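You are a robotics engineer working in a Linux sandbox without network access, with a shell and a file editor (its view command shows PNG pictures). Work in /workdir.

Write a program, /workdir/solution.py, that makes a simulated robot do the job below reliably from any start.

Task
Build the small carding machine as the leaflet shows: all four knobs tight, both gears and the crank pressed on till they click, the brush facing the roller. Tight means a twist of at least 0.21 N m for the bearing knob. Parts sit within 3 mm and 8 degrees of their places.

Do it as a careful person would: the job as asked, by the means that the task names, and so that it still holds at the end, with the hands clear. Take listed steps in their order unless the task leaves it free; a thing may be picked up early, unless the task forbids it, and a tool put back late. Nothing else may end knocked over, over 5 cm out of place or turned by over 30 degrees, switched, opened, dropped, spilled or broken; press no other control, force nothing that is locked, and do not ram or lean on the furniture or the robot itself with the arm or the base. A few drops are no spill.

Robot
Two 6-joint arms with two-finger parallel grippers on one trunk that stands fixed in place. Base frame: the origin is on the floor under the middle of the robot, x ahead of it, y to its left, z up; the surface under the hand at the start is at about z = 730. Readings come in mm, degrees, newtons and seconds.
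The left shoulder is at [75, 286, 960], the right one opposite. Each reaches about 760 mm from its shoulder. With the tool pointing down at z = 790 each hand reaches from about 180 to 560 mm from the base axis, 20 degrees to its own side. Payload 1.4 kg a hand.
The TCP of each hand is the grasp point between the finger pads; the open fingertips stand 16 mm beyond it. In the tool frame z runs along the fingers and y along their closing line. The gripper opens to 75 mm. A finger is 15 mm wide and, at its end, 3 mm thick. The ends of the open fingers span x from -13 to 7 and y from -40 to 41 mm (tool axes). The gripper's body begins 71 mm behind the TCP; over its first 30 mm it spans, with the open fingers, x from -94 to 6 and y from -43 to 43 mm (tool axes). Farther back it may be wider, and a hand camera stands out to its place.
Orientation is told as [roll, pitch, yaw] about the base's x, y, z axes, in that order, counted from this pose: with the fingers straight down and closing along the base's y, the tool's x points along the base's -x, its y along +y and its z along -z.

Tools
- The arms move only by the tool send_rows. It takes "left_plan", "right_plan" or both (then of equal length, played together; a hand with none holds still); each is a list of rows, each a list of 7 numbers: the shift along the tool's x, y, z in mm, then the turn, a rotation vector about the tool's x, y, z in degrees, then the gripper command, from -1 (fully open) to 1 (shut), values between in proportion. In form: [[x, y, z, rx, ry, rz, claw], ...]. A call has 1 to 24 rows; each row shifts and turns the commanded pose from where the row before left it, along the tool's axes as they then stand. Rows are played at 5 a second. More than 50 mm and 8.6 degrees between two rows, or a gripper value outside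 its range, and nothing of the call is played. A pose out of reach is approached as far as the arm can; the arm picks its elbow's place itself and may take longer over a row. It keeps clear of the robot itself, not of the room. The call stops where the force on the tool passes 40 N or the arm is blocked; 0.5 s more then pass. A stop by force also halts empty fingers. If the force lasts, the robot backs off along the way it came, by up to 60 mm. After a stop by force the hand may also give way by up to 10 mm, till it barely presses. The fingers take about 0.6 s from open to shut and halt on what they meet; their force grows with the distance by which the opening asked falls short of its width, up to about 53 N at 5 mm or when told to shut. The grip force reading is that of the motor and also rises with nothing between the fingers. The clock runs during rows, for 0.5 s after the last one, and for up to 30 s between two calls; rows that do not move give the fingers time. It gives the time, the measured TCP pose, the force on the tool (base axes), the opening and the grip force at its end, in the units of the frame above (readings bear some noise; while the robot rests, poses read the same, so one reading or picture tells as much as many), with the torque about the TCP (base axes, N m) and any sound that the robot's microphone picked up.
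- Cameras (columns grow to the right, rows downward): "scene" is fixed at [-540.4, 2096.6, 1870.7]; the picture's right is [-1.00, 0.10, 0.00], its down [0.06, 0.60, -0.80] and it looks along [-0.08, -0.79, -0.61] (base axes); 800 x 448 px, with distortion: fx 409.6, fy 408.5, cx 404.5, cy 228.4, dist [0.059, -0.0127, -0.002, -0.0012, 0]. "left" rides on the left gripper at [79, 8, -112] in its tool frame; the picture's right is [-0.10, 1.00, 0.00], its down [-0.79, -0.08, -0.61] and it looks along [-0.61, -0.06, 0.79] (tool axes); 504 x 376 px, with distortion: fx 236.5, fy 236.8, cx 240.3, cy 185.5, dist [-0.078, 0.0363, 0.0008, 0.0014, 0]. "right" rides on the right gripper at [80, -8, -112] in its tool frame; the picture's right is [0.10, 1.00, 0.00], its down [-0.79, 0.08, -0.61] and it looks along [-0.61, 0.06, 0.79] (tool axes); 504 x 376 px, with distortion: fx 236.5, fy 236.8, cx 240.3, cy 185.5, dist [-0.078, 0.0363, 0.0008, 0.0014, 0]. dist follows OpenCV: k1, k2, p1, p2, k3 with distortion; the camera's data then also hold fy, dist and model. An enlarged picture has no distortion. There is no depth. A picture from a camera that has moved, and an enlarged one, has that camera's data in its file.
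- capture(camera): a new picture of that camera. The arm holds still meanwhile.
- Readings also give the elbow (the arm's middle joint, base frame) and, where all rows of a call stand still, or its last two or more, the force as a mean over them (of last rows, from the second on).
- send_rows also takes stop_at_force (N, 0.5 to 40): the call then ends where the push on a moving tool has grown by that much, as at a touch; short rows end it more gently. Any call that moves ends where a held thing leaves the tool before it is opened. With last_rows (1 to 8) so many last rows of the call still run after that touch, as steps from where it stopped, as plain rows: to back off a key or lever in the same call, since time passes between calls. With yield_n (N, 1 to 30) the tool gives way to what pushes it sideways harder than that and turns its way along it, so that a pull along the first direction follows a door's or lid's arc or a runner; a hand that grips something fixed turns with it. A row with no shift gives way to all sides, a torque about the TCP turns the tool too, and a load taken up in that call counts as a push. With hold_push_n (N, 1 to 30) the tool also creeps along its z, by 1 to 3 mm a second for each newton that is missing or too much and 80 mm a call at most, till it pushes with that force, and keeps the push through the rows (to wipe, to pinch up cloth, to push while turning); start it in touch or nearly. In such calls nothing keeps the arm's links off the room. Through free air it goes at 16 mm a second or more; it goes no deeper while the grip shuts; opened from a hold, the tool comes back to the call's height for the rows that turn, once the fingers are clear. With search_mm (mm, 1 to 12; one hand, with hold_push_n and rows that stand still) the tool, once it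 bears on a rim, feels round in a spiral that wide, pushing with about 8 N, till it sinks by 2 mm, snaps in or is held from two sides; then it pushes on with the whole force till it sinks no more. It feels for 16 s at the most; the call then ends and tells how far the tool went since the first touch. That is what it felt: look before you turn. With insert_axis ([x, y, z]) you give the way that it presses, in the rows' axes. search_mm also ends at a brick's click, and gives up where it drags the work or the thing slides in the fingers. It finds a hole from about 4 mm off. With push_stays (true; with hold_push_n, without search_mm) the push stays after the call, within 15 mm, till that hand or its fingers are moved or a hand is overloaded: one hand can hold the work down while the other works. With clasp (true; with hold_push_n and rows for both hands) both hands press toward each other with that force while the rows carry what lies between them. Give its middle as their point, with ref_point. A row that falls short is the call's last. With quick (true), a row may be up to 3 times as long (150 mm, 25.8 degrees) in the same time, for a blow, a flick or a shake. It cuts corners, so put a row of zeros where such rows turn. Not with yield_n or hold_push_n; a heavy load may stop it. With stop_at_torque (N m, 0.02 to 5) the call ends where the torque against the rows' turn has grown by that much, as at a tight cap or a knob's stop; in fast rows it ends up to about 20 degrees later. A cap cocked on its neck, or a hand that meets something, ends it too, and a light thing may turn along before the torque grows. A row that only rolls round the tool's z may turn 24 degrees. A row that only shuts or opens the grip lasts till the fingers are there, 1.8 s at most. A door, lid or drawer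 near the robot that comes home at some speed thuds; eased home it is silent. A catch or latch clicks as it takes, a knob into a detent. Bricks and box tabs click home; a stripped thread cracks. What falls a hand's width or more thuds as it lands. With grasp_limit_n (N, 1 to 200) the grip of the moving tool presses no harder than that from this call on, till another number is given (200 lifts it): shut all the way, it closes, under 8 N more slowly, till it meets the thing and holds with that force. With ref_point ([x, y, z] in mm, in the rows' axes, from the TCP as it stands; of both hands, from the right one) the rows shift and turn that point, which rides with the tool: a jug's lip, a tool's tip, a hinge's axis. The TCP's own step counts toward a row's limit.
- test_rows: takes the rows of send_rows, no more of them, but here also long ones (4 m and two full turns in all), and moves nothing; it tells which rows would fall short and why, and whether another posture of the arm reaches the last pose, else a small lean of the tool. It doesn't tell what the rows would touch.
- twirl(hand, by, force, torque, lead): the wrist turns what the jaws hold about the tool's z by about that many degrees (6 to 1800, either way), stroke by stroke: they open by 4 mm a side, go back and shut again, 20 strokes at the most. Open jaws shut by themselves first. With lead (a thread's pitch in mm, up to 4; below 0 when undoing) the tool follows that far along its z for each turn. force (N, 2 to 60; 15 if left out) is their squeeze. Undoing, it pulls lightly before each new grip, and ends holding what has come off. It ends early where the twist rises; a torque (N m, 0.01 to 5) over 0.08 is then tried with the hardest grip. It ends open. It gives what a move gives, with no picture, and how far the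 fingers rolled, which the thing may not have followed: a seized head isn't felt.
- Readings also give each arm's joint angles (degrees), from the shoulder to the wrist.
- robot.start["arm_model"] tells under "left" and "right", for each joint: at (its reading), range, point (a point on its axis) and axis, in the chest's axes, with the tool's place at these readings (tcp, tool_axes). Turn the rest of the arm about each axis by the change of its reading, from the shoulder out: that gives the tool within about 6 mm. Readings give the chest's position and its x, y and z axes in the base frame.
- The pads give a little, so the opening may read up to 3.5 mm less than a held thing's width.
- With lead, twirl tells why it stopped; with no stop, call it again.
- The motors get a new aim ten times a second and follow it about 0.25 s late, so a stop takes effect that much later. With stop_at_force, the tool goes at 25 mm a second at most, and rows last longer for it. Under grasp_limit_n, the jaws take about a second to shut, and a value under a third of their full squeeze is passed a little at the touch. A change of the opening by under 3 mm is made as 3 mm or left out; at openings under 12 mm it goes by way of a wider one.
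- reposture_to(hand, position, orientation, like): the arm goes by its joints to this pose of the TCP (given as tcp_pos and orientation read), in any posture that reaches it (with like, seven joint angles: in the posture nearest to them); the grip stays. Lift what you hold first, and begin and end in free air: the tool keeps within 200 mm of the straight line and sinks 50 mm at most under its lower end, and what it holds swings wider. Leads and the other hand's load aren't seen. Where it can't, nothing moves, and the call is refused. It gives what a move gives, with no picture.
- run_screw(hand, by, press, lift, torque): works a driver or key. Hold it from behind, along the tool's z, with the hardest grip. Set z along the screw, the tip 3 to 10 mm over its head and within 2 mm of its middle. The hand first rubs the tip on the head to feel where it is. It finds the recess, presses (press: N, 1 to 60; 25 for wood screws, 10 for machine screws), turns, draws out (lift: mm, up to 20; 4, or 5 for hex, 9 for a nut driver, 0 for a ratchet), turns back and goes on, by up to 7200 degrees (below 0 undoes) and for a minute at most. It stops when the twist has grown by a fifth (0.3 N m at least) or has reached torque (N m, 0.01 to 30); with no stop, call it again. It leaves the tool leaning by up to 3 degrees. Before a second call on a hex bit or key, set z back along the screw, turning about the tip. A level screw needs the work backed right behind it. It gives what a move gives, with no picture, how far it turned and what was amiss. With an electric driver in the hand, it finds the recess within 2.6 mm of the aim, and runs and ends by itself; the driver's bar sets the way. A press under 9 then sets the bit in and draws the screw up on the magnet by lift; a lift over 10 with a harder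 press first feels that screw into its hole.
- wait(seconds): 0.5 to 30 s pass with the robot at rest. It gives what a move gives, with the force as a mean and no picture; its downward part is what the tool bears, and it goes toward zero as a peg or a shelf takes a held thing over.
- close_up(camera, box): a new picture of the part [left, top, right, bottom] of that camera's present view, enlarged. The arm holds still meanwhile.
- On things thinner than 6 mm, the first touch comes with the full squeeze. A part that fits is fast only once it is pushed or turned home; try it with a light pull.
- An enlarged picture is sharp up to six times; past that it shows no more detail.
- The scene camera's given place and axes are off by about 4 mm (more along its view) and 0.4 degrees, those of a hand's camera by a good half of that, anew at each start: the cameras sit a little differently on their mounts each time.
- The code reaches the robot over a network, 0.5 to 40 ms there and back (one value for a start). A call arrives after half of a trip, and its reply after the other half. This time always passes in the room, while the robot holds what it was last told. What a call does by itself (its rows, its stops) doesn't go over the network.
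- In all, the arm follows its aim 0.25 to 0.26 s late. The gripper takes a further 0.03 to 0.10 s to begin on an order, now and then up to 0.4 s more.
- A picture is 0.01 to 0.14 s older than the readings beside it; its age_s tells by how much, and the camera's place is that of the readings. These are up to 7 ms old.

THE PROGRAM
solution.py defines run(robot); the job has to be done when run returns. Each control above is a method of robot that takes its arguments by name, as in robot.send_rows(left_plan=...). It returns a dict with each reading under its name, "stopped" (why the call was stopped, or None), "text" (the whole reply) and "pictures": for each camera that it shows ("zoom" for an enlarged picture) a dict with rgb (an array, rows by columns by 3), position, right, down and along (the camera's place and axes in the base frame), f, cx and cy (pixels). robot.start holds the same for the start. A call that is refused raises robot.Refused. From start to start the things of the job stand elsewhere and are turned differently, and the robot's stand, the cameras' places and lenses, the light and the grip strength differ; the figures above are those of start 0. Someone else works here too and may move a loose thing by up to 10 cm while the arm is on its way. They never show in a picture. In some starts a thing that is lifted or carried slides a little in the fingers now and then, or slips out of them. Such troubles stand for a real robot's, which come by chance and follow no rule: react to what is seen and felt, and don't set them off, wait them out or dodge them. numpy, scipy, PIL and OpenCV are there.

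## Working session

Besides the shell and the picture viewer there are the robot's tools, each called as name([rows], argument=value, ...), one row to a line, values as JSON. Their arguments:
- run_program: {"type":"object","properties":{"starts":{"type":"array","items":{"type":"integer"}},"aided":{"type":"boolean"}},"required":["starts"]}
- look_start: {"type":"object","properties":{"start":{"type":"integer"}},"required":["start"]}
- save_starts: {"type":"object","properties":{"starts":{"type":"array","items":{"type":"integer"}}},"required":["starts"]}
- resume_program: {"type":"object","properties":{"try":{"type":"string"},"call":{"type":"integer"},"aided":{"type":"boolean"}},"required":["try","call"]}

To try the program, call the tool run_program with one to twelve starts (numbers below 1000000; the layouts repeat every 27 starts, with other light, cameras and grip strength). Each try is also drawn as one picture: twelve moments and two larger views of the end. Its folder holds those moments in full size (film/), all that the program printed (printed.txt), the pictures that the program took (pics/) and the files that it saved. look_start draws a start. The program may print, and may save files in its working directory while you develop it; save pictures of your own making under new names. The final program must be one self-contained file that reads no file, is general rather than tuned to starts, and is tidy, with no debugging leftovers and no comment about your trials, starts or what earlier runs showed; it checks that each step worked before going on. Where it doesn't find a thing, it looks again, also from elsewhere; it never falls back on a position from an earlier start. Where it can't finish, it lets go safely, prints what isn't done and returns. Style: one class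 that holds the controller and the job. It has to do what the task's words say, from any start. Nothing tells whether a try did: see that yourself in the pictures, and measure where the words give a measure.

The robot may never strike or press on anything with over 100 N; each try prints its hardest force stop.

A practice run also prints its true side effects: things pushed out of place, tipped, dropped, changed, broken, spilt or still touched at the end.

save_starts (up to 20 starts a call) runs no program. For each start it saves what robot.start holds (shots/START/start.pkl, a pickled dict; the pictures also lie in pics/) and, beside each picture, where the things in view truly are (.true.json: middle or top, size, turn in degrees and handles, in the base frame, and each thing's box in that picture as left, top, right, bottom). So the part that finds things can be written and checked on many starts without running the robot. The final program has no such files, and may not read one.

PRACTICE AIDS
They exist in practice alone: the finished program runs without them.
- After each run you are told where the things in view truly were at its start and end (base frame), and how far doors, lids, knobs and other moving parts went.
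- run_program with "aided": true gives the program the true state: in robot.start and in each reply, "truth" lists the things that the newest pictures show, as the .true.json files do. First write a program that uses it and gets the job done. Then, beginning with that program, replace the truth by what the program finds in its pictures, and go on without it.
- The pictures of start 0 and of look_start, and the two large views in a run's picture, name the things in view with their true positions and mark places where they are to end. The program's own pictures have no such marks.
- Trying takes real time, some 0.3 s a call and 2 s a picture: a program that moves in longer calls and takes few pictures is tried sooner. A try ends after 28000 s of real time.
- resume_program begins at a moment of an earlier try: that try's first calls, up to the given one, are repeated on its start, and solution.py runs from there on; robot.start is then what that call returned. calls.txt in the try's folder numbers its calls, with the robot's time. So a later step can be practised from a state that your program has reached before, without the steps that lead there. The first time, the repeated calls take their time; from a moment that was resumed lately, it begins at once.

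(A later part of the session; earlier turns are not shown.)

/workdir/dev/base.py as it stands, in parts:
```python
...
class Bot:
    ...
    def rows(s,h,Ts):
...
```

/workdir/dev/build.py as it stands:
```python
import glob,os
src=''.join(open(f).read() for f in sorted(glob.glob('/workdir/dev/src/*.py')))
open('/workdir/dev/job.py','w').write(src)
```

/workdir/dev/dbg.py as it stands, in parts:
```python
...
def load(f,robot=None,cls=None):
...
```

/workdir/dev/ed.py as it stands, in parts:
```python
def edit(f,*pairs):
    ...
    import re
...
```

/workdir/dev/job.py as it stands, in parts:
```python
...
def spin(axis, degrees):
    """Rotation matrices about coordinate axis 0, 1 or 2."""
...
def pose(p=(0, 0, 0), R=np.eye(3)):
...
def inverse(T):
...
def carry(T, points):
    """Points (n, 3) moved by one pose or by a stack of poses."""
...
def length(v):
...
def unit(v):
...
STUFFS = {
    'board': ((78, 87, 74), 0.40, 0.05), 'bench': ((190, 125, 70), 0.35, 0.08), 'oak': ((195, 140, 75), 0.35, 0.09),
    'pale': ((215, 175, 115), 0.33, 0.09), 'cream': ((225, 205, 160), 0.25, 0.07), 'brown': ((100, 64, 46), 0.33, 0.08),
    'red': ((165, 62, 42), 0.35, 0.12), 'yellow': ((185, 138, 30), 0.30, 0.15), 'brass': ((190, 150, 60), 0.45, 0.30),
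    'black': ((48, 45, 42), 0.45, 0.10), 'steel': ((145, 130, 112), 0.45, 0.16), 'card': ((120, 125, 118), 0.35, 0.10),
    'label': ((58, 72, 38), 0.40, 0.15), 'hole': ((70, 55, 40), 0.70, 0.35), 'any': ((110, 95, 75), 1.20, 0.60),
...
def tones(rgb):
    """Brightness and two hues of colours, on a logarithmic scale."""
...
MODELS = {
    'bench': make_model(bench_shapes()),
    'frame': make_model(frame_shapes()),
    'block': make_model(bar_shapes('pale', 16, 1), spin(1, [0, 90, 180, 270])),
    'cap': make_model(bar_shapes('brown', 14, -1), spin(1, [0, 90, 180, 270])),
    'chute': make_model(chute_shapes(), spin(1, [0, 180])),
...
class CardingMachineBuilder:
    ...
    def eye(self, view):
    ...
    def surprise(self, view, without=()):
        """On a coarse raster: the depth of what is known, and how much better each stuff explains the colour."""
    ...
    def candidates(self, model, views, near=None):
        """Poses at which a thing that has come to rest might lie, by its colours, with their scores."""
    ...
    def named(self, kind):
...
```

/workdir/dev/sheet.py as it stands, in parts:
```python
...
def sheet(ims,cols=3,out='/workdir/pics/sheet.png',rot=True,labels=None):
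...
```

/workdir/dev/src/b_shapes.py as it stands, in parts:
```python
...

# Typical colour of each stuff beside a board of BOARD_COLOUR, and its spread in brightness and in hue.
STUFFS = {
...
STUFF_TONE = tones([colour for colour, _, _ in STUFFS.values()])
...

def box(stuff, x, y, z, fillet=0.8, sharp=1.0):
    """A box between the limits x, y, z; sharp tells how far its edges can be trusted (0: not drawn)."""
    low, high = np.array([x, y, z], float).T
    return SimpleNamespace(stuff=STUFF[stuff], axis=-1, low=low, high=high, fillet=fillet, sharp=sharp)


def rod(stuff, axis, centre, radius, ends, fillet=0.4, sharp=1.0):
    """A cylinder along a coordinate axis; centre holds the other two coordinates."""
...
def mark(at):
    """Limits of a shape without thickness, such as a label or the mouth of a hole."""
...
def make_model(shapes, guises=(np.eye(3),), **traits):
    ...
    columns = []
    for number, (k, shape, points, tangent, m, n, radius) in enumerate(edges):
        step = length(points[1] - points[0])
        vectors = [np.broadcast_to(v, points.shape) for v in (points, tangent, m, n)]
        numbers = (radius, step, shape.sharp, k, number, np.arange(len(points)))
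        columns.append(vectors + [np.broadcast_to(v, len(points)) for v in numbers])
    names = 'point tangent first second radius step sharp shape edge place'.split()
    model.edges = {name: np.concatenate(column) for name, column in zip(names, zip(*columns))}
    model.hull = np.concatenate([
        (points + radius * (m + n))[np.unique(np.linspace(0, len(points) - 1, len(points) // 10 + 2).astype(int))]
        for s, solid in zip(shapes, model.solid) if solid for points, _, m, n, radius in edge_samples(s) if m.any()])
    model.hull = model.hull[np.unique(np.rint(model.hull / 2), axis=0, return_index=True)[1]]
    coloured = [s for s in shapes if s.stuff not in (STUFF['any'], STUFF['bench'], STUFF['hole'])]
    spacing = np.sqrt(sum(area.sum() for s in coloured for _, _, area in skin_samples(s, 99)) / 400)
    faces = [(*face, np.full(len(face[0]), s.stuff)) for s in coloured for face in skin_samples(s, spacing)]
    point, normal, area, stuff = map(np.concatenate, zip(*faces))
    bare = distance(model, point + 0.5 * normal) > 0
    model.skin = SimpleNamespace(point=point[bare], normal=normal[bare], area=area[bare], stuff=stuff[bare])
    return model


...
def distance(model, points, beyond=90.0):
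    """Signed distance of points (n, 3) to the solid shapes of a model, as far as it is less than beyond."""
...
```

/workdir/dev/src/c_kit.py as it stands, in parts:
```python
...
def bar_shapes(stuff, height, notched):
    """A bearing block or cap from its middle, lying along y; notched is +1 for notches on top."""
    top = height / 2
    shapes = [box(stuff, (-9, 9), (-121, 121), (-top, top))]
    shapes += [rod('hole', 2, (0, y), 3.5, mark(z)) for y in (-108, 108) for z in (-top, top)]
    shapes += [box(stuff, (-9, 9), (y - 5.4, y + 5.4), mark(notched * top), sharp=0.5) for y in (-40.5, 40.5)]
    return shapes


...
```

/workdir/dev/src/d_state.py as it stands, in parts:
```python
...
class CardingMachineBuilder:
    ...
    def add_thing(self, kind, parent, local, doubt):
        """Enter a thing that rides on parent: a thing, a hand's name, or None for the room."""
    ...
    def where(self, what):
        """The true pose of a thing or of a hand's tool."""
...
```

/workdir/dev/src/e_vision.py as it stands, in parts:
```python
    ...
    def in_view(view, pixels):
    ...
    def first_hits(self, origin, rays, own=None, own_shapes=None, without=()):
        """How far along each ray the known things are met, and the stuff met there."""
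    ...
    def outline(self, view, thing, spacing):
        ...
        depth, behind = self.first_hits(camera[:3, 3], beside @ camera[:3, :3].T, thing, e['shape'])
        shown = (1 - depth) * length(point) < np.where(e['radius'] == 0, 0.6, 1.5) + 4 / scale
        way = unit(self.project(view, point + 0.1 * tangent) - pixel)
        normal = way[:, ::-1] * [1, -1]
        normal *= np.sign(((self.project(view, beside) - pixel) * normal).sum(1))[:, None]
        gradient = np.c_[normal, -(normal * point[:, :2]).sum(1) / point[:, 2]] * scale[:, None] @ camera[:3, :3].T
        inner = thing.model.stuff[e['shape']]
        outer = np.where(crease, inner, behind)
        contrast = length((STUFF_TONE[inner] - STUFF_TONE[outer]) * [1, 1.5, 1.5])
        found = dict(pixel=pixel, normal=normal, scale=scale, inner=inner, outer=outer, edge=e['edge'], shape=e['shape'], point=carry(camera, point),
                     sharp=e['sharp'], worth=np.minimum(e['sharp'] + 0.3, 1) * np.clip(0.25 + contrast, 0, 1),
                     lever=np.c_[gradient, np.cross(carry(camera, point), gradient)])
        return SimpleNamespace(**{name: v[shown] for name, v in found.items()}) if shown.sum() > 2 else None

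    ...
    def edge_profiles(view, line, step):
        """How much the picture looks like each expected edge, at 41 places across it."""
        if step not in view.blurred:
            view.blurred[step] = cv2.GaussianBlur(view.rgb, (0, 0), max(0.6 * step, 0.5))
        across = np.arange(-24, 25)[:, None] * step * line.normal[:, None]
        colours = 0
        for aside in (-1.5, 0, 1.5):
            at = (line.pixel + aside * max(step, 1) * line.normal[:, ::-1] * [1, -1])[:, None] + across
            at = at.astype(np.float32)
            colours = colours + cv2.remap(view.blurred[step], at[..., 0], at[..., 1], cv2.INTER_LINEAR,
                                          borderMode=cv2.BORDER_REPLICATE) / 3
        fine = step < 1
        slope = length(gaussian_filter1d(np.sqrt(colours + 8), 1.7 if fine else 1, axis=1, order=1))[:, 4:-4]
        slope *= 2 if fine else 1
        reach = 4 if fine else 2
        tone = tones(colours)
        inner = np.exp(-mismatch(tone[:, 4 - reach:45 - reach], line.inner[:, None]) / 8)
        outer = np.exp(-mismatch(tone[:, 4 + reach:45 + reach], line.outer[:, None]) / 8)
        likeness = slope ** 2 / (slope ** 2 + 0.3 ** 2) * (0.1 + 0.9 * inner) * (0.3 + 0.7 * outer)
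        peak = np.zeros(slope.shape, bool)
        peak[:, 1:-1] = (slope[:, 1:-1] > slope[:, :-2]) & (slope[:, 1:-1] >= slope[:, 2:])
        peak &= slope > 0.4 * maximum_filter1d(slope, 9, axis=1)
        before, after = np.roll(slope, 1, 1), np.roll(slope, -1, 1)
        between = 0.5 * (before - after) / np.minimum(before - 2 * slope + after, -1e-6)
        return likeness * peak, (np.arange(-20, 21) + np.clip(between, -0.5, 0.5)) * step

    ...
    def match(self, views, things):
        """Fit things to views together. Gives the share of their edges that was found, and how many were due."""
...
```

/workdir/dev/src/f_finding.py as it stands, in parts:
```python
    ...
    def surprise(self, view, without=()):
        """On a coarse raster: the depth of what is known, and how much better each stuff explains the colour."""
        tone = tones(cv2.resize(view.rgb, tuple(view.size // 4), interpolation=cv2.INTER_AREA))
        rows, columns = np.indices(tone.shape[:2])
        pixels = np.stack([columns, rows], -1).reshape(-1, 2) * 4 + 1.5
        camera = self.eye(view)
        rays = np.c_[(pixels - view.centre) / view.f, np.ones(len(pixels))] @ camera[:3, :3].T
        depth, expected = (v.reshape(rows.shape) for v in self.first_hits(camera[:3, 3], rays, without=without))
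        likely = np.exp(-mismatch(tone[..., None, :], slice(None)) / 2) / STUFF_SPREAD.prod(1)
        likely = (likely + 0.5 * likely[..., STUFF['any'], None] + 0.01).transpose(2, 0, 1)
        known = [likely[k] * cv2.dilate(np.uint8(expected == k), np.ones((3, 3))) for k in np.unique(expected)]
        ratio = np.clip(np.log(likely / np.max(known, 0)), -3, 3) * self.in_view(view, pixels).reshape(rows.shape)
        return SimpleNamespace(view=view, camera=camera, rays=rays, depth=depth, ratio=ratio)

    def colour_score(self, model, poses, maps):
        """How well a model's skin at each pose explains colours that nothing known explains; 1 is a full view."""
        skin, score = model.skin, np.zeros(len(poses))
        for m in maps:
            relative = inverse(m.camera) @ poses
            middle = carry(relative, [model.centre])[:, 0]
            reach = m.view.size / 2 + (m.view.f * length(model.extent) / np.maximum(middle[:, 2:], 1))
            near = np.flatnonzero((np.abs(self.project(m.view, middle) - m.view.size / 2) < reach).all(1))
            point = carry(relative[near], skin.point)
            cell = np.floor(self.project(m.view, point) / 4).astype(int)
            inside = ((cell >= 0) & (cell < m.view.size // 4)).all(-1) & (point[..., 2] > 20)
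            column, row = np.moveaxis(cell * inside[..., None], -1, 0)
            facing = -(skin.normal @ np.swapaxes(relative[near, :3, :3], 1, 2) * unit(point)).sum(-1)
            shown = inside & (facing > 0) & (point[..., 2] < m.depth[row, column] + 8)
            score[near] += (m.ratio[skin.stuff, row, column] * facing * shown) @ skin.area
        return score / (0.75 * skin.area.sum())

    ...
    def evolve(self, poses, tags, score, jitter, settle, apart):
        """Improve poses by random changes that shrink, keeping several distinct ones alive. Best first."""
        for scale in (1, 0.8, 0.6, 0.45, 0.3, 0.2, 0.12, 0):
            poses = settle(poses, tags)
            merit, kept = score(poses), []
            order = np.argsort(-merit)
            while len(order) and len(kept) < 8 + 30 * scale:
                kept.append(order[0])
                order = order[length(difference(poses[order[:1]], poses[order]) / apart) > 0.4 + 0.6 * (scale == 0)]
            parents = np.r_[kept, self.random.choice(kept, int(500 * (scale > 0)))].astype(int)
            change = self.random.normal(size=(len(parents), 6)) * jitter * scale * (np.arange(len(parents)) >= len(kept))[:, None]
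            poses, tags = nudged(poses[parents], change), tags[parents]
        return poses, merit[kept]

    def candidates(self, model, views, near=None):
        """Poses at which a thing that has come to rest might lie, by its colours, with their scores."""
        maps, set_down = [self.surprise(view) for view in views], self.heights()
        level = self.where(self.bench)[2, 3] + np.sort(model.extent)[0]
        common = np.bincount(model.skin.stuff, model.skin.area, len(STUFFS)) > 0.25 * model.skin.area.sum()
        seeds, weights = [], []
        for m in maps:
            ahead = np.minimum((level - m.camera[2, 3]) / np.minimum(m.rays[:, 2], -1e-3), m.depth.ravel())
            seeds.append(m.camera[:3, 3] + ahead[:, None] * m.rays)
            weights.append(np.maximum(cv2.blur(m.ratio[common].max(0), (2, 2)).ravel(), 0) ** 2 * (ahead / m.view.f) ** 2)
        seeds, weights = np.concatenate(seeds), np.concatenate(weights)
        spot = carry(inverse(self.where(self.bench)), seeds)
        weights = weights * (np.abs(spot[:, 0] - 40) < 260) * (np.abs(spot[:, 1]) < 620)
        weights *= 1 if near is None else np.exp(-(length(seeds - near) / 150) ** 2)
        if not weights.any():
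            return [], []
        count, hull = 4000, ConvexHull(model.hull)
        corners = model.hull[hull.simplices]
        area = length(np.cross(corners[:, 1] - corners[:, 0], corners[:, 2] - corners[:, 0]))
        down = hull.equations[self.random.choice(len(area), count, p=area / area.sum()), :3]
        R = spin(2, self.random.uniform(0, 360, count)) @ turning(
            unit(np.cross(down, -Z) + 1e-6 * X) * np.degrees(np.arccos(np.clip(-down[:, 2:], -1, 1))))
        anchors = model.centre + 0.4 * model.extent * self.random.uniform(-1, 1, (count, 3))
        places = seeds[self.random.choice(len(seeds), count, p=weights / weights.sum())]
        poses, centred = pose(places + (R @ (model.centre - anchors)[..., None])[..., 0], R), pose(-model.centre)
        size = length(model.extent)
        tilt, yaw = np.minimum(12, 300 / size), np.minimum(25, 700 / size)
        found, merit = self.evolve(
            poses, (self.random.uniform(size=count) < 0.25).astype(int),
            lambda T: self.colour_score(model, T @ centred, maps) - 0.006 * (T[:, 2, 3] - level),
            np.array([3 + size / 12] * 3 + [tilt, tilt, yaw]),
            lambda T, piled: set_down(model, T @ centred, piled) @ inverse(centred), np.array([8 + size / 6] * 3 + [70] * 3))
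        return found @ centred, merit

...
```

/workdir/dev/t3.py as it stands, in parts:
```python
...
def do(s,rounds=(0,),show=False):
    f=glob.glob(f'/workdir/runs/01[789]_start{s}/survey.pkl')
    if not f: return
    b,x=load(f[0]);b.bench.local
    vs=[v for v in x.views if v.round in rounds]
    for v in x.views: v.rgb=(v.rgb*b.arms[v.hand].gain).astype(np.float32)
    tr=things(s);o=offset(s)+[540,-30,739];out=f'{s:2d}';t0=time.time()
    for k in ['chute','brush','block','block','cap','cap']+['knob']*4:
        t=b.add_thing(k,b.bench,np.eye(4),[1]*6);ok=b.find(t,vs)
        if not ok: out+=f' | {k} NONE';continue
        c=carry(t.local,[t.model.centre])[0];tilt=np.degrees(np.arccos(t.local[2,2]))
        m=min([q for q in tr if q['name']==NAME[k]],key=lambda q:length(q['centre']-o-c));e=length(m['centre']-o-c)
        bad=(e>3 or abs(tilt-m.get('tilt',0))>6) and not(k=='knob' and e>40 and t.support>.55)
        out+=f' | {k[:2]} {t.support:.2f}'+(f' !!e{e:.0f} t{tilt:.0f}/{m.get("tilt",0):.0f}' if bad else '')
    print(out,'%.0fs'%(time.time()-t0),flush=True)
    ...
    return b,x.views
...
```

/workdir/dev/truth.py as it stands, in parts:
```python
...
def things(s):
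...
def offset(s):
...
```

```bash
cd /workdir/dev; cat > c3.py <<'E'
from dbg import *
from truth import offset,things
import glob,collections
D=collections.defaultdict(list)
NAME={'block':'bearing block','cap':'bearing cap','chute':'feed chute','knob':'bearing knob','brush':'packer brush'}
for s in range(27):
    f=glob.glob(f'/workdir/runs/01[789]_start{s}/survey.pkl')
    if not f: continue
    b,x=load(f[0]);o=offset(s)+[540,-30,739]
    for v in x.views: v.rgb=(v.rgb*b.arms[v.hand].gain).astype(np.float32)
    for q in things(s):
        k=[k for k in NAME if NAME[k]==q['name']]
        if not k or k[0]=='brush' or q.get('tilt',0)>1: continue
        k=k[0];t=b.add_thing(k,b.bench,pose(q['centre']-o-MODELS[k].centre,spin(2,q['yaw']+90)),[1,1,.5,.5,.5,1]);b.match(x.views,[t])
    fb,_=load(f'st/found{s}.pkl');t=fb.named('brush')[0]
    if not t.lost and t.support>.6: b.add_thing('brush',b.bench,t.local,[1]*6)
    for v in x.views:
        if v.hand=='right' and s<13 and v.round==1: continue
        cam=b.eye(v);r,c=np.mgrid[3:376:5,3:504:5];px=np.c_[c.ravel(),r.ravel()].astype(float)
        ray=lambda p:np.c_[(p-v.centre)/v.f,np.ones(len(p))]@cam[:3,:3].T
        ds=[b.first_hits(cam[:3,3],ray(px+d)) for d in ([0,0],[2,0],[0,2],[-2,-2])]
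        with np.errstate(all='ignore'):
            P=[cam[:3,3]+d[0][:,None]*ray(px+e) for d,e in zip(ds,([0,0],[2,0],[0,2]))]
            n=unit(np.cross(P[2]-P[0],P[1]-P[0]))
        ok=b.in_view(v,px)&np.isfinite(ds[0][0])&np.all([d[1]==ds[0][1] for d in ds],0)&np.isfinite(n[:,2])
        t=tones(v.rgb[r.ravel(),c.ravel()])
        for k,name in enumerate(STUFFS):
            m=ok&(ds[0][1]==k);D[name].append(np.c_[t[m],n[m,2]][::1+int(m.sum()>500)*4])
D={k:np.concatenate(v) for k,v in D.items()};pickle.dump(D,open('tones.pkl','wb'))
for k,d in D.items():
    for nm,m in (('top',d[:,3]>.6),('side',d[:,3]<=.6)):
        if m.sum()<30: continue
        t=d[m,:3];md=np.median(t,0);sd=(np.percentile(t,90,0)-np.percentile(t,10,0))/2.56
        g=(np.abs(t-md)<3*sd).all(1);print(f'{k:7s}{nm:5s}',m.sum(),md,sd,np.corrcoef(t[g].T)[[0,0,1],[1,2,2]])
E
python3 c3.py
```

```text
board  top   151135 [ 4.61 -0.09  0.15] [0.17 0.02 0.01] [-0.14  0.04 -0.27]
bench  top   131880 [4.89 0.35 0.54] [0.18 0.04 0.09] [-0.53 -0.19  0.68]
bench  side  8561 [4.6  0.34 0.49] [0.37 0.14 0.21] [-0.11 -0.02  0.95]
oak    top   23017 [5.09 0.27 0.49] [0.23 0.08 0.07] [-0.66 -0.5   0.76]
oak    side  36025 [4.64 0.34 0.59] [0.22 0.04 0.05] [-0.33 -0.17  0.69]
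pale   top   24321 [5.29 0.13 0.33] [0.2  0.08 0.07] [-0.59 -0.55  0.86]
pale   side  46838 [4.71 0.24 0.44] [0.3  0.04 0.04] [-0.33 -0.25  0.75]
cream  top   16156 [5.43 0.03 0.18] [0.12 0.05 0.08] [-0.29 -0.14  0.76]
cream  side  9501 [4.93 0.13 0.3 ] [0.29 0.04 0.07] [-0.3  -0.33  0.84]
brown  top   15022 [4.57 0.36 0.31] [0.16 0.03 0.04] [-0.14 -0.21  0.7 ]
brown  side  7616 [3.92 0.37 0.39] [0.29 0.06 0.07] [ 0.12 -0.08  0.65]
red    top   6459 [4.65 0.84 0.32] [0.2  0.08 0.05] [-0.56 -0.39  0.73]
red    side  2631 [4.07 0.85 0.4 ] [0.34 0.11 0.09] [-0.04 -0.41  0.51]
yellow top   7580 [4.77 0.27 1.13] [0.34 0.09 0.38] [-0.82 -0.81  0.81]
yellow side  28528 [4.61 0.29 1.29] [0.18 0.03 0.18] [-0.43 -0.18  0.12]
brass  top   3889 [4.89 0.25 0.85] [0.34 0.11 0.21] [-0.79 -0.73  0.88]
brass  side  4038 [4.07 0.38 1.09] [0.28 0.13 0.19] [ 0.35 -0.06  0.68]
black  top   6552 [4.41 0.05 0.06] [0.3  0.03 0.03] [-0.19 -0.32  0.32]
black  side  6256 [3.65 0.09 0.15] [0.34 0.09 0.07] [ 0.11 -0.11  0.39]
steel  top   6596 [5.01 0.09 0.11] [0.28 0.06 0.1 ] [-0.72 -0.7   0.96]
steel  side  4140 [4.77 0.14 0.22] [0.31 0.1  0.15] [-0.49 -0.58  0.93]
card   top   28120 [ 5.02 -0.06  0.02] [0.18 0.03 0.02] [-0.19 -0.47  0.66]
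card   side  14669 [4.73 0.   0.08] [0.33 0.05 0.05] [-0.4  -0.65  0.84]
label  side  1639 [ 4.28 -0.17  0.39] [0.39 0.13 0.1 ] [ 0.72 -0.85 -0.7 ]
hole   top   1224 [4.11 0.32 0.45] [0.88 0.2  0.28] [-0.8  -0.42  0.55]
hole   side  72 [3.76 0.36 1.11] [0.41 0.09 0.25] [-0.8  -0.8   0.69]
any    top   5805 [4.87 0.34 0.51] [0.38 0.16 0.23] [-0.68 -0.64  0.87]
any    side  59411 [4.79 0.21 0.27] [0.6  0.16 0.23] [-0.71 -0.63  0.97]
```

```bash
cd /workdir/dev; cat > e1.py <<'E'
from ed import *
import re
s=open('src/b_shapes.py').read()
a=s.index("# Typical colour of each");e=s.index("def box(")
s=s[:a]+'''# The tones of each stuff where it faces the light, where it is in shade, and their spread.
STUFFS = {
    'board': ((4.61, -0.09, 0.15), (4.00, -0.07, 0.14), (0.25, 0.035, 0.03)),
    'bench': ((4.89, 0.35, 0.54), (4.40, 0.38, 0.56), (0.22, 0.05, 0.09)),
    'oak': ((5.09, 0.27, 0.49), (4.62, 0.34, 0.59), (0.26, 0.07, 0.07)),
    'pale': ((5.29, 0.13, 0.33), (4.71, 0.24, 0.44), (0.25, 0.065, 0.06)),
    'cream': ((5.43, 0.03, 0.18), (4.93, 0.13, 0.30), (0.22, 0.05, 0.08)),
    'brown': ((4.57, 0.36, 0.31), (3.92, 0.37, 0.39), (0.26, 0.055, 0.06)),
    'red': ((4.65, 0.84, 0.32), (4.07, 0.85, 0.40), (0.30, 0.11, 0.08)),
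    'yellow': ((4.85, 0.25, 1.00), (4.61, 0.29, 1.29), (0.30, 0.07, 0.28)),
    'brass': ((4.95, 0.23, 0.80), (4.07, 0.38, 1.09), (0.36, 0.13, 0.25)),
    'black': ((4.35, 0.05, 0.06), (3.65, 0.08, 0.13), (0.36, 0.055, 0.055)),
    'steel': ((5.05, 0.08, 0.10), (4.60, 0.18, 0.27), (0.33, 0.08, 0.12)),
    'card': ((5.02, -0.06, 0.02), (4.65, 0.01, 0.09), (0.28, 0.045, 0.045)),
    'label': ((4.50, -0.10, 0.30), (4.10, -0.22, 0.43), (0.35, 0.12, 0.10)),
    'hole': ((4.30, 0.30, 0.45), (3.30, 0.30, 0.45), (0.55, 0.20, 0.30)),
    'any': ((5.00, 0.15, 0.20), (4.20, 0.25, 0.35), (0.70, 0.30, 0.40)),
}
STUFF = {name: k for k, name in enumerate(STUFFS)}
STUFF_TONES, STUFF_SPREAD = np.split(np.float32(list(STUFFS.values())), [2], axis=1)
UNMIX = np.float32(np.linalg.cholesky(np.linalg.inv([[1, -0.3, -0.3], [-0.3, 1, 0.55], [-0.3, 0.55, 1]])))
BOARD_COLOUR = np.array([90, 100, 85.0])


def tones(rgb):
    """Brightness and two hues of colours, on a logarithmic scale."""
    r, g, b = np.moveaxis(np.log(np.asarray(rgb, np.float32) + 10), -1, 0)
    return np.stack([(r + g + b) / 3, r - g, g - b], -1)


def mismatch(tone, stuff):
    """Squared distances of tones from a stuff in the light and in shade (the last axis)."""
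    off = (tone[..., None, :] - STUFF_TONES[stuff]) / STUFF_SPREAD[stuff]
    return (np.square(off.reshape(-1, 3) @ UNMIX) @ np.ones(3, np.float32)).reshape(off.shape[:-1])


'''+s[e:]
open('src/b_shapes.py','w').write(s)
edit('e_vision.py',("length((STUFF_TONE[inner] - STUFF_TONE[outer]) * [1, 1.5, 1.5])","length((STUFF_TONES[inner] - STUFF_TONES[outer]).mean(1) * [1, 1.5, 1.5])"),
("line.inner[:, None]) / 8)","line.inner[:, None]).min(-1) / 16)"),("line.outer[:, None]) / 8)","line.outer[:, None]).min(-1) / 16)"))
edit('f_finding.py',("""        likely = np.exp(-mismatch(tone[..., None, :], slice(None)) / 2) / STUFF_SPREAD.prod(1)
        likely = (likely + 0.5 * likely[..., STUFF['any'], None] + 0.01).transpose(2, 0, 1)
        known = [likely[k] * cv2.dilate(np.uint8(expected == k), np.ones((3, 3))) for k in np.unique(expected)]
        ratio = np.clip(np.log(likely / np.max(known, 0)), -3, 3) * self.in_view(view, pixels).reshape(rows.shape)
""","""        likely = np.exp(-mismatch(tone[..., None, :], slice(None)) / 2) / STUFF_SPREAD.prod(2)
        likely = likely.transpose(2, 3, 0, 1)
        likely = likely + 0.1 * likely[:, ::-1] + 0.5 * likely[STUFF['any']].max(0) + 0.2
        known = [likely[k].max(0) * cv2.dilate(np.uint8(expected == k), np.ones((3, 3))) for k in np.unique(expected)]
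        ratio = np.clip(np.log(likely / np.max(known, 0)), -3, 3) * self.in_view(view, pixels).reshape(rows.shape)
        ratio = np.where(expected == STUFF['any'], np.minimum(ratio, 0), ratio)
"""),
("m.ratio[skin.stuff, row, column]","m.ratio[skin.stuff, shaded[near], row, column]"),
("        skin, score = model.skin, np.zeros(len(poses))\n","        skin, score = model.skin, np.zeros(len(poses))\n        shaded = (poses[:, 2, :3] @ skin.normal.T < 0.6).astype(int)\n"),
("m.ratio[common].max(0)","m.ratio[common].max((0, 1))"))
edit('c_kit.py',("""    shapes += [box(stuff, (-9, 9), (y - 5.4, y + 5.4), mark(notched * top), sharp=0.5) for y in (-40.5, 40.5)]
""","""    for y in (-40.5, 40.5):
        shapes.append(box(stuff, (-9, 9), (y - 5.4, y + 5.4), mark(notched * top), sharp=0.5))
        shapes += [rod(stuff, 0, (y, notched * top), 5.4, mark(x), sharp=0.5) for x in (-9, 9)]
"""))
edit('b_shapes.py',("""    model.hull = np.concatenate([""","""    beside = distance(model, model.edges['point'] + 1.2 * model.edges['first'])
    inlaid = (model.edges['radius'] > 0) | (model.edges['sharp'] == 1) | (beside < 0.3)
    model.edges = {name: column[inlaid] for name, column in model.edges.items()}
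    model.hull = np.concatenate(["""),
("for s in shapes if s.stuff not in (STUFF['any'], STUFF['bench'], STUFF['hole'])]","for s, solid in zip(shapes, model.solid) if s.stuff == STUFF['board']\n                or solid and s.stuff not in (STUFF['any'], STUFF['bench'])]"))
E
python3 e1.py; python3 build.py; export OMP_NUM_THREADS=1; python3 t3.py "range(0,12,2)" "(0,)" > o1 & python3 t3.py "range(1,12,2)" "(0,)" > o2; wait; cat o1 o2
```

```text
 0 | ch 0.96 | br 0.83 | bl 0.91 !!e3 t178/0 | bl 0.76 !!e5 t79/90 | ca 0.95 | ca 0.91 | kn 0.89 | kn 0.85 | kn 0.72 !!e2 t6/0 | knob NONE 21s
 2 | ch 0.93 | br 0.78 | bl 0.91 !!e4 t179/0 | bl 0.78 !!e3 t88/90 | ca 0.97 | ca 0.82 | kn 0.85 | kn 0.87 | kn 0.83 | kn 0.88 19s
 4 | ch 0.82 | br 0.71 | bl 0.93 | bl 0.94 | ca 0.78 | ca 0.98 | kn 0.81 | knob NONE | kn 0.86 | knob NONE 21s
 6 | ch 0.84 | br 0.78 | bl 0.85 | bl 0.92 !!e5 t2/0 | ca 0.93 | ca 0.92 | kn 0.84 | kn 0.76 | kn 0.79 | kn 0.87 20s
 8 | ch 0.80 | br 0.78 | bl 0.92 | bl 0.83 | ca 0.79 | ca 0.71 | kn 0.89 | kn 0.87 | kn 0.95 | kn 0.75 !!e7 t155/0 22s
10 | ch 0.83 | br 0.76 | bl 0.85 | bl 0.94 !!e3 t1/0 | ca 0.98 | ca 0.90 | knob NONE | knob NONE | knob NONE | kn 0.83 21s
 1 | ch 0.86 | br 0.75 | bl 0.84 | bl 0.85 | ca 0.83 | ca 0.67 !!e4 t3/0 | knob NONE | kn 0.85 | knob NONE | knob NONE 23s
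 3 | ch 0.77 | br 0.81 | bl 0.95 !!e3 t1/0 | bl 0.92 !!e3 t1/0 | ca 0.98 | ca 0.89 | kn 0.87 | knob NONE | kn 0.84 | knob NONE 21s
 5 | ch 0.91 | br 0.81 | bl 0.98 !!e6 t1/0 | bl 0.83 !!e4 t1/0 | ca 0.97 | ca 0.94 | kn 0.88 | kn 0.88 | kn 0.92 | kn 0.96 22s
 7 | ch 0.74 | br 0.73 | bl 0.88 | bl 0.98 | ca 0.80 !!e3 t179/0 | ca 0.91 | knob NONE | kn 0.90 | knob NONE | knob NONE 21s
 9 | ch 0.80 | br 0.77 | bl 0.94 | bl 0.97 | ca 0.95 | ca 0.85 !!e1 t178/0 | knob NONE | knob NONE | knob NONE | knob NONE 20s
11 | ch 0.81 | brush NONE | bl 0.96 | bl 0.98 | ca 0.98 | ca 0.96 !!e3 t2/0 | kn 0.83 | knob NONE | knob NONE | knob NONE 20s
```

```bash
cd /workdir/dev; cat > t4.py <<'E'
from t3 import *
s=int(sys.argv[1]);kind=sys.argv[2]
b,views=do(s);vs=[v for v in views if v.round==0]
m=MODELS[kind]
P,S=b.candidates(m,vs)
for T,sc in zip(P,S): 
    L=inverse(b.where(b.bench))@T;print(carry(L,[m.centre])[0]+[540,-30,739],np.degrees(np.arccos(L[2,2])).round(),round(sc,2))
ims=[]
for v in vs:
    mp=b.surprise(v);r=mp.ratio[m.stuff[1]].max(0)
    r=cv2.resize(r,(504,376),interpolation=cv2.INTER_NEAREST)
    im=v.rgb[...,::-1]*.6;im[...,2]+=np.maximum(r,0)*50;ims.append(np.clip(im,0,255).astype(np.uint8))
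sheet(ims,4)
E
python3 t4.py 11 knob
```

```text
11 | ch 0.81 | brush NONE | bl 0.96 | bl 0.98 | ca 0.98 | ca 0.96 !!e3 t2/0 | kn 0.83 | knob NONE | knob NONE | knob NONE 19s
[ 359.96 -276.42  742.57] 66.0 0.9
[ 360.22 -271.25  742.48] 67.0 0.9
[ 360.52 -262.97  742.63] 66.0 0.89
[ 360.22 -250.42  742.53] 65.0 0.89
[352.9  -95.66 743.17] 63.0 0.89
```

View /workdir/pics/sheet.png

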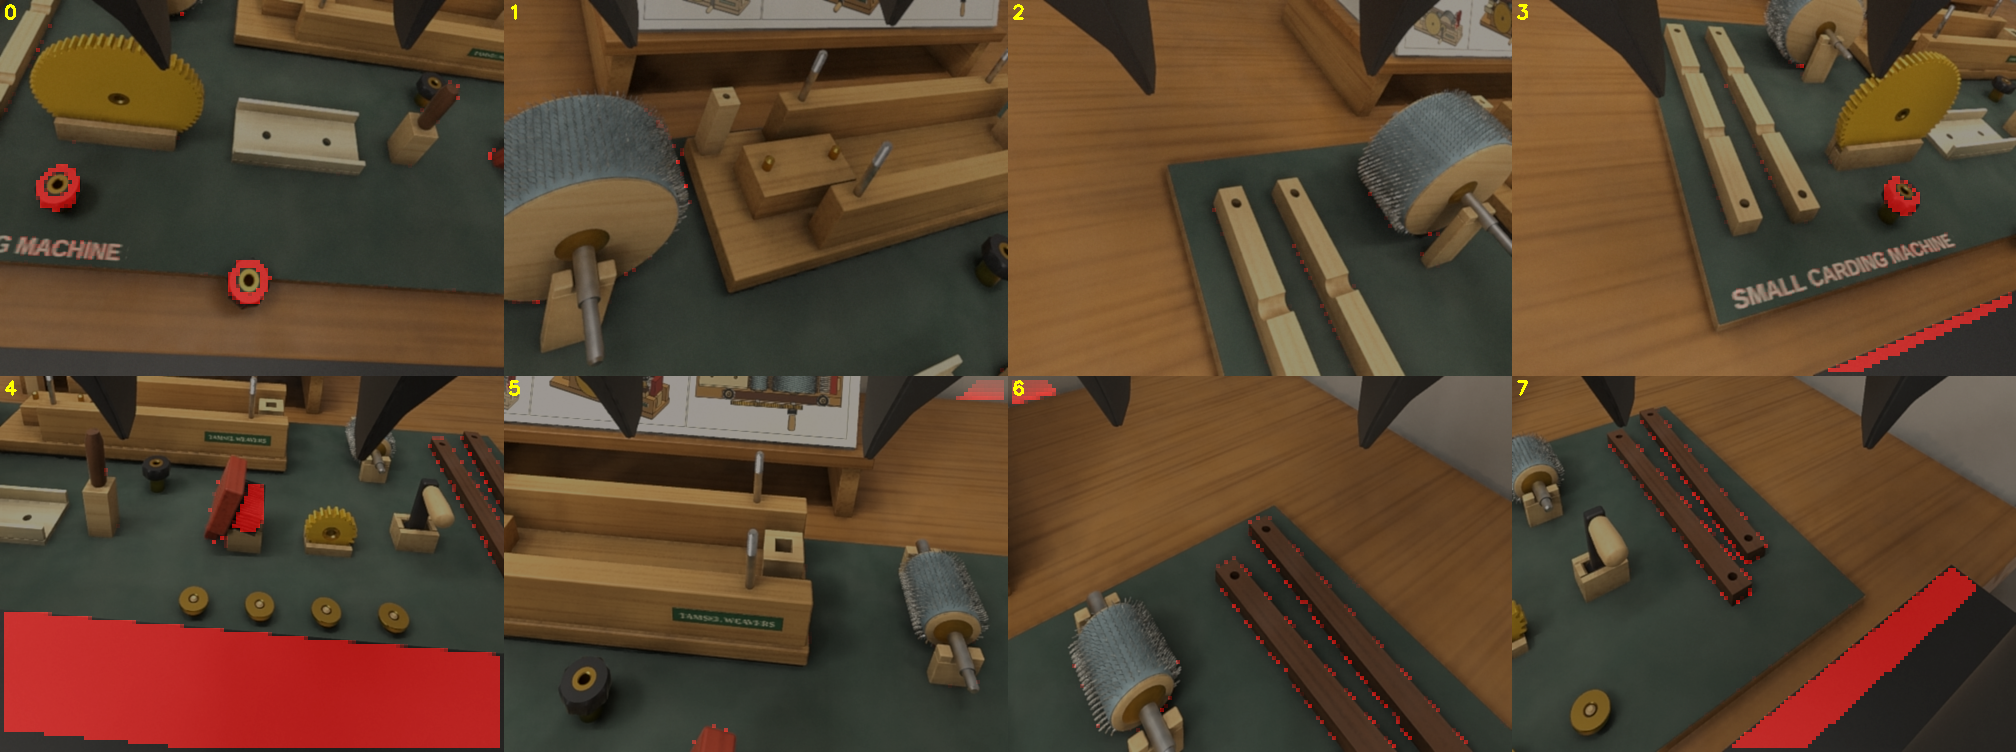

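```bash
cd /workdir/dev; cat > e1.py <<'E'
from ed import *
edit('f_finding.py',("        anchors = model.centre","        R[::3] = Rotation.random(len(R[::3]), self.random).as_matrix()\n        anchors = model.centre"),
("for scale in (1, 0.8, 0.6, 0.45, 0.3, 0.2, 0.12, 0):","for scale in (1, 1, 0.8, 0.6, 0.45, 0.3, 0.2, 0.12, 0):"),
("len(kept) < 8 + 30 * scale","len(kept) < 12 + 40 * scale"),
("> 0.4 + 0.6 * (scale == 0)]","> 1.1 - 0.6 * scale]"),
("- 0.006 * (T[:, 2, 3] - level)","- 0.004 * (T[:, 2, 3] - level)"))
s=open('t3.py').read()
s=s.replace("    tr=things(s)","""    for v in x.views:
        cam=b.eye(v)
        if cam[0,3]<150:
            r,c=np.mgrid[:376,:504];rays=np.stack([(c-v.centre[0])/v.f,(r-v.centre[1])/v.f,0*c+1],-1)@cam[:3,:3].T
            v.covered|=(cam[0,3]+rays[...,0]*(900-cam[2,3])/np.minimum(rays[...,2],-.01)<150)
    tr=things(s)""").replace("e>3 or","e>4 or")
open('t3.py','w').write(s)
E
python3 e1.py; python3 build.py; export OMP_NUM_THREADS=1; python3 t3.py "[11,14,16,18,20,22,26]" "(0,)" > o1 & python3 t3.py "[9,15,17,19,21,23,25]" "(0,)" > o2; wait; cat o1 o2
```

```text
11 | ch 0.81 | br 0.89 | bl 0.97 | bl 0.98 | ca 0.96 | ca 0.98 | kn 0.83 | kn 0.82 | kn 0.80 | knob NONE 23s
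14 | ch 0.85 | br 0.56 | bl 0.91 | bl 0.97 | ca 0.85 | ca 0.75 !!e3 t179/0 | kn 0.85 | kn 0.84 | kn 0.81 | kn 0.84 24s
16 | ch 0.85 | br 0.66 | bl 0.93 | bl 0.92 | ca 0.94 !!e3 t179/0 | ca 0.97 | kn 0.84 | kn 0.68 | kn 0.77 | kn 0.73 !!e4 t9/0 24s
18 | ch 0.84 | br 0.80 | bl 0.93 | bl 0.95 !!e2 t179/0 | ca 0.97 | ca 0.84 | kn 0.86 | kn 0.91 | kn 0.90 | kn 0.84 23s
20 | ch 0.88 | br 0.68 | bl 0.97 | bl 0.96 | ca 0.73 !!e9 t2/0 | ca 0.80 !!e6 t83/90 | kn 0.79 | kn 0.89 | kn 0.85 | kn 0.83 23s
22 | ch 0.85 | br 0.96 | bl 0.95 | bl 0.96 !!e4 t10/13 | ca 0.96 | ca 0.97 | kn 0.84 !!e3 t8/0 | kn 0.78 | kn 0.90 | kn 0.82 21s
26 | ch 0.90 | br 0.68 | bl 0.95 | bl 0.90 !!e4 t125/0 | ca 0.91 | ca 0.84 !!e3 t14/4 | kn 0.83 | kn 0.90 | kn 0.80 | kn 0.82 24s
 9 | ch 0.81 | br 0.77 | bl 0.95 | bl 0.97 | ca 0.96 | ca 0.86 !!e1 t178/0 | kn 0.91 | kn 0.89 | knob NONE | knob NONE 20s
15 | ch 0.45 !!e263 t102/0 | br 0.73 | bl 0.81 | bl 0.50 !!e353 t99/0 | ca 0.96 !!e3 t178/0 | ca 0.87 | kn 0.85 | kn 0.74 !!e5 t12/0 | kn 0.64 !!e5 t163/0 | knob NONE 20s
17 | ch 0.79 | br 0.81 | bl 0.73 !!e4 t6/0 | bl 0.91 !!e1 t106/90 | ca 0.69 !!e5 t180/0 | ca 0.82 !!e8 t90/90 | kn 0.87 | kn 0.89 | kn 0.85 | kn 0.89 24s
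19 | ch 0.86 | br 0.72 | bl 0.96 | bl 0.97 | ca 0.78 | ca 0.75 | kn 0.84 | kn 0.90 | kn 0.86 | kn 0.82 26s
21 | ch 0.88 | br 0.70 | bl 0.80 | bl 0.79 | ca 0.86 | ca 0.82 | kn 0.78 !!e4 t14/0 | kn 0.84 | kn 0.75 | kn 0.74 24s
23 | ch 0.86 | br 0.67 | bl 0.91 | bl 0.96 | ca 0.98 !!e4 t2/0 | ca 0.92 !!e2 t177/0 | kn 0.85 | kn 0.81 | kn 0.79 | kn 0.79 23s
25 | ch 0.82 | br 0.86 | bl 0.79 !!e4 t3/0 | bl 0.96 !!e6 t2/0 | ca 0.98 | ca 0.87 | kn 0.85 | kn 0.87 | kn 0.85 | kn 0.84 24s
```

```bash
cd /workdir; ls; ls dev dev/src dev/st runs | head -150; wc -l dev/src/*.py
```

```text
dev
kin0.py
pics
runs
shots
solution.py
start0
stitch.py
tab.py
dev:
__pycache__
ba.py
base.py
build.py
c2.py
c3.py
cams22.pkl
col.py
dbg.py
e1.py
ed.py
feas.py
feas2.py
job.py
kin.py
kinfit.py
kinfit2.py
m1.pkl
m1.py
m2.pkl
m2.py
m3.py
measure.py
o1
o2
sheet.py
src
st
t1.py
t2.py
t3.py
t4.py
tones.pkl
tri.py
truth.py

dev/src:
a_geometry.py
b_shapes.py
c_kit.py
d_state.py
e_vision.py
f_finding.py
g_motion.py

dev/st:
found0.pkl
found1.pkl
found10.pkl
found11.pkl
found12.pkl
found14.pkl
found15.pkl
found16.pkl
found17.pkl
found18.pkl
found19.pkl
found2.pkl
found20.pkl
found21.pkl
found22.pkl
found23.pkl
found25.pkl
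found26.pkl
found3.pkl
found4.pkl
found5.pkl
found6.pkl
found7.pkl
found8.pkl
found9.pkl

runs:
002_start1
004_start0
005_start0
006_start0
007_start4
008_start4
009_start11
009_start20
010_start11
011_start4
012_start4
013_start20
014_start22
015_start22
016_start22
017_start0
018_start1
018_start10
018_start11
018_start12
018_start2
018_start3
018_start4
018_start5
018_start6
018_start7
018_start8
018_start9
019_start14
019_start15
019_start16
019_start17
019_start18
019_start19
019_start20
019_start21
019_start22
019_start23
019_start25
019_start26
  185 dev/src/a_geometry.py
  171 dev/src/b_shapes.py
  130 dev/src/c_kit.py
  151 dev/src/d_state.py
  251 dev/src/e_vision.py
  167 dev/src/f_finding.py
  200 dev/src/g_motion.py
 1255 total
```

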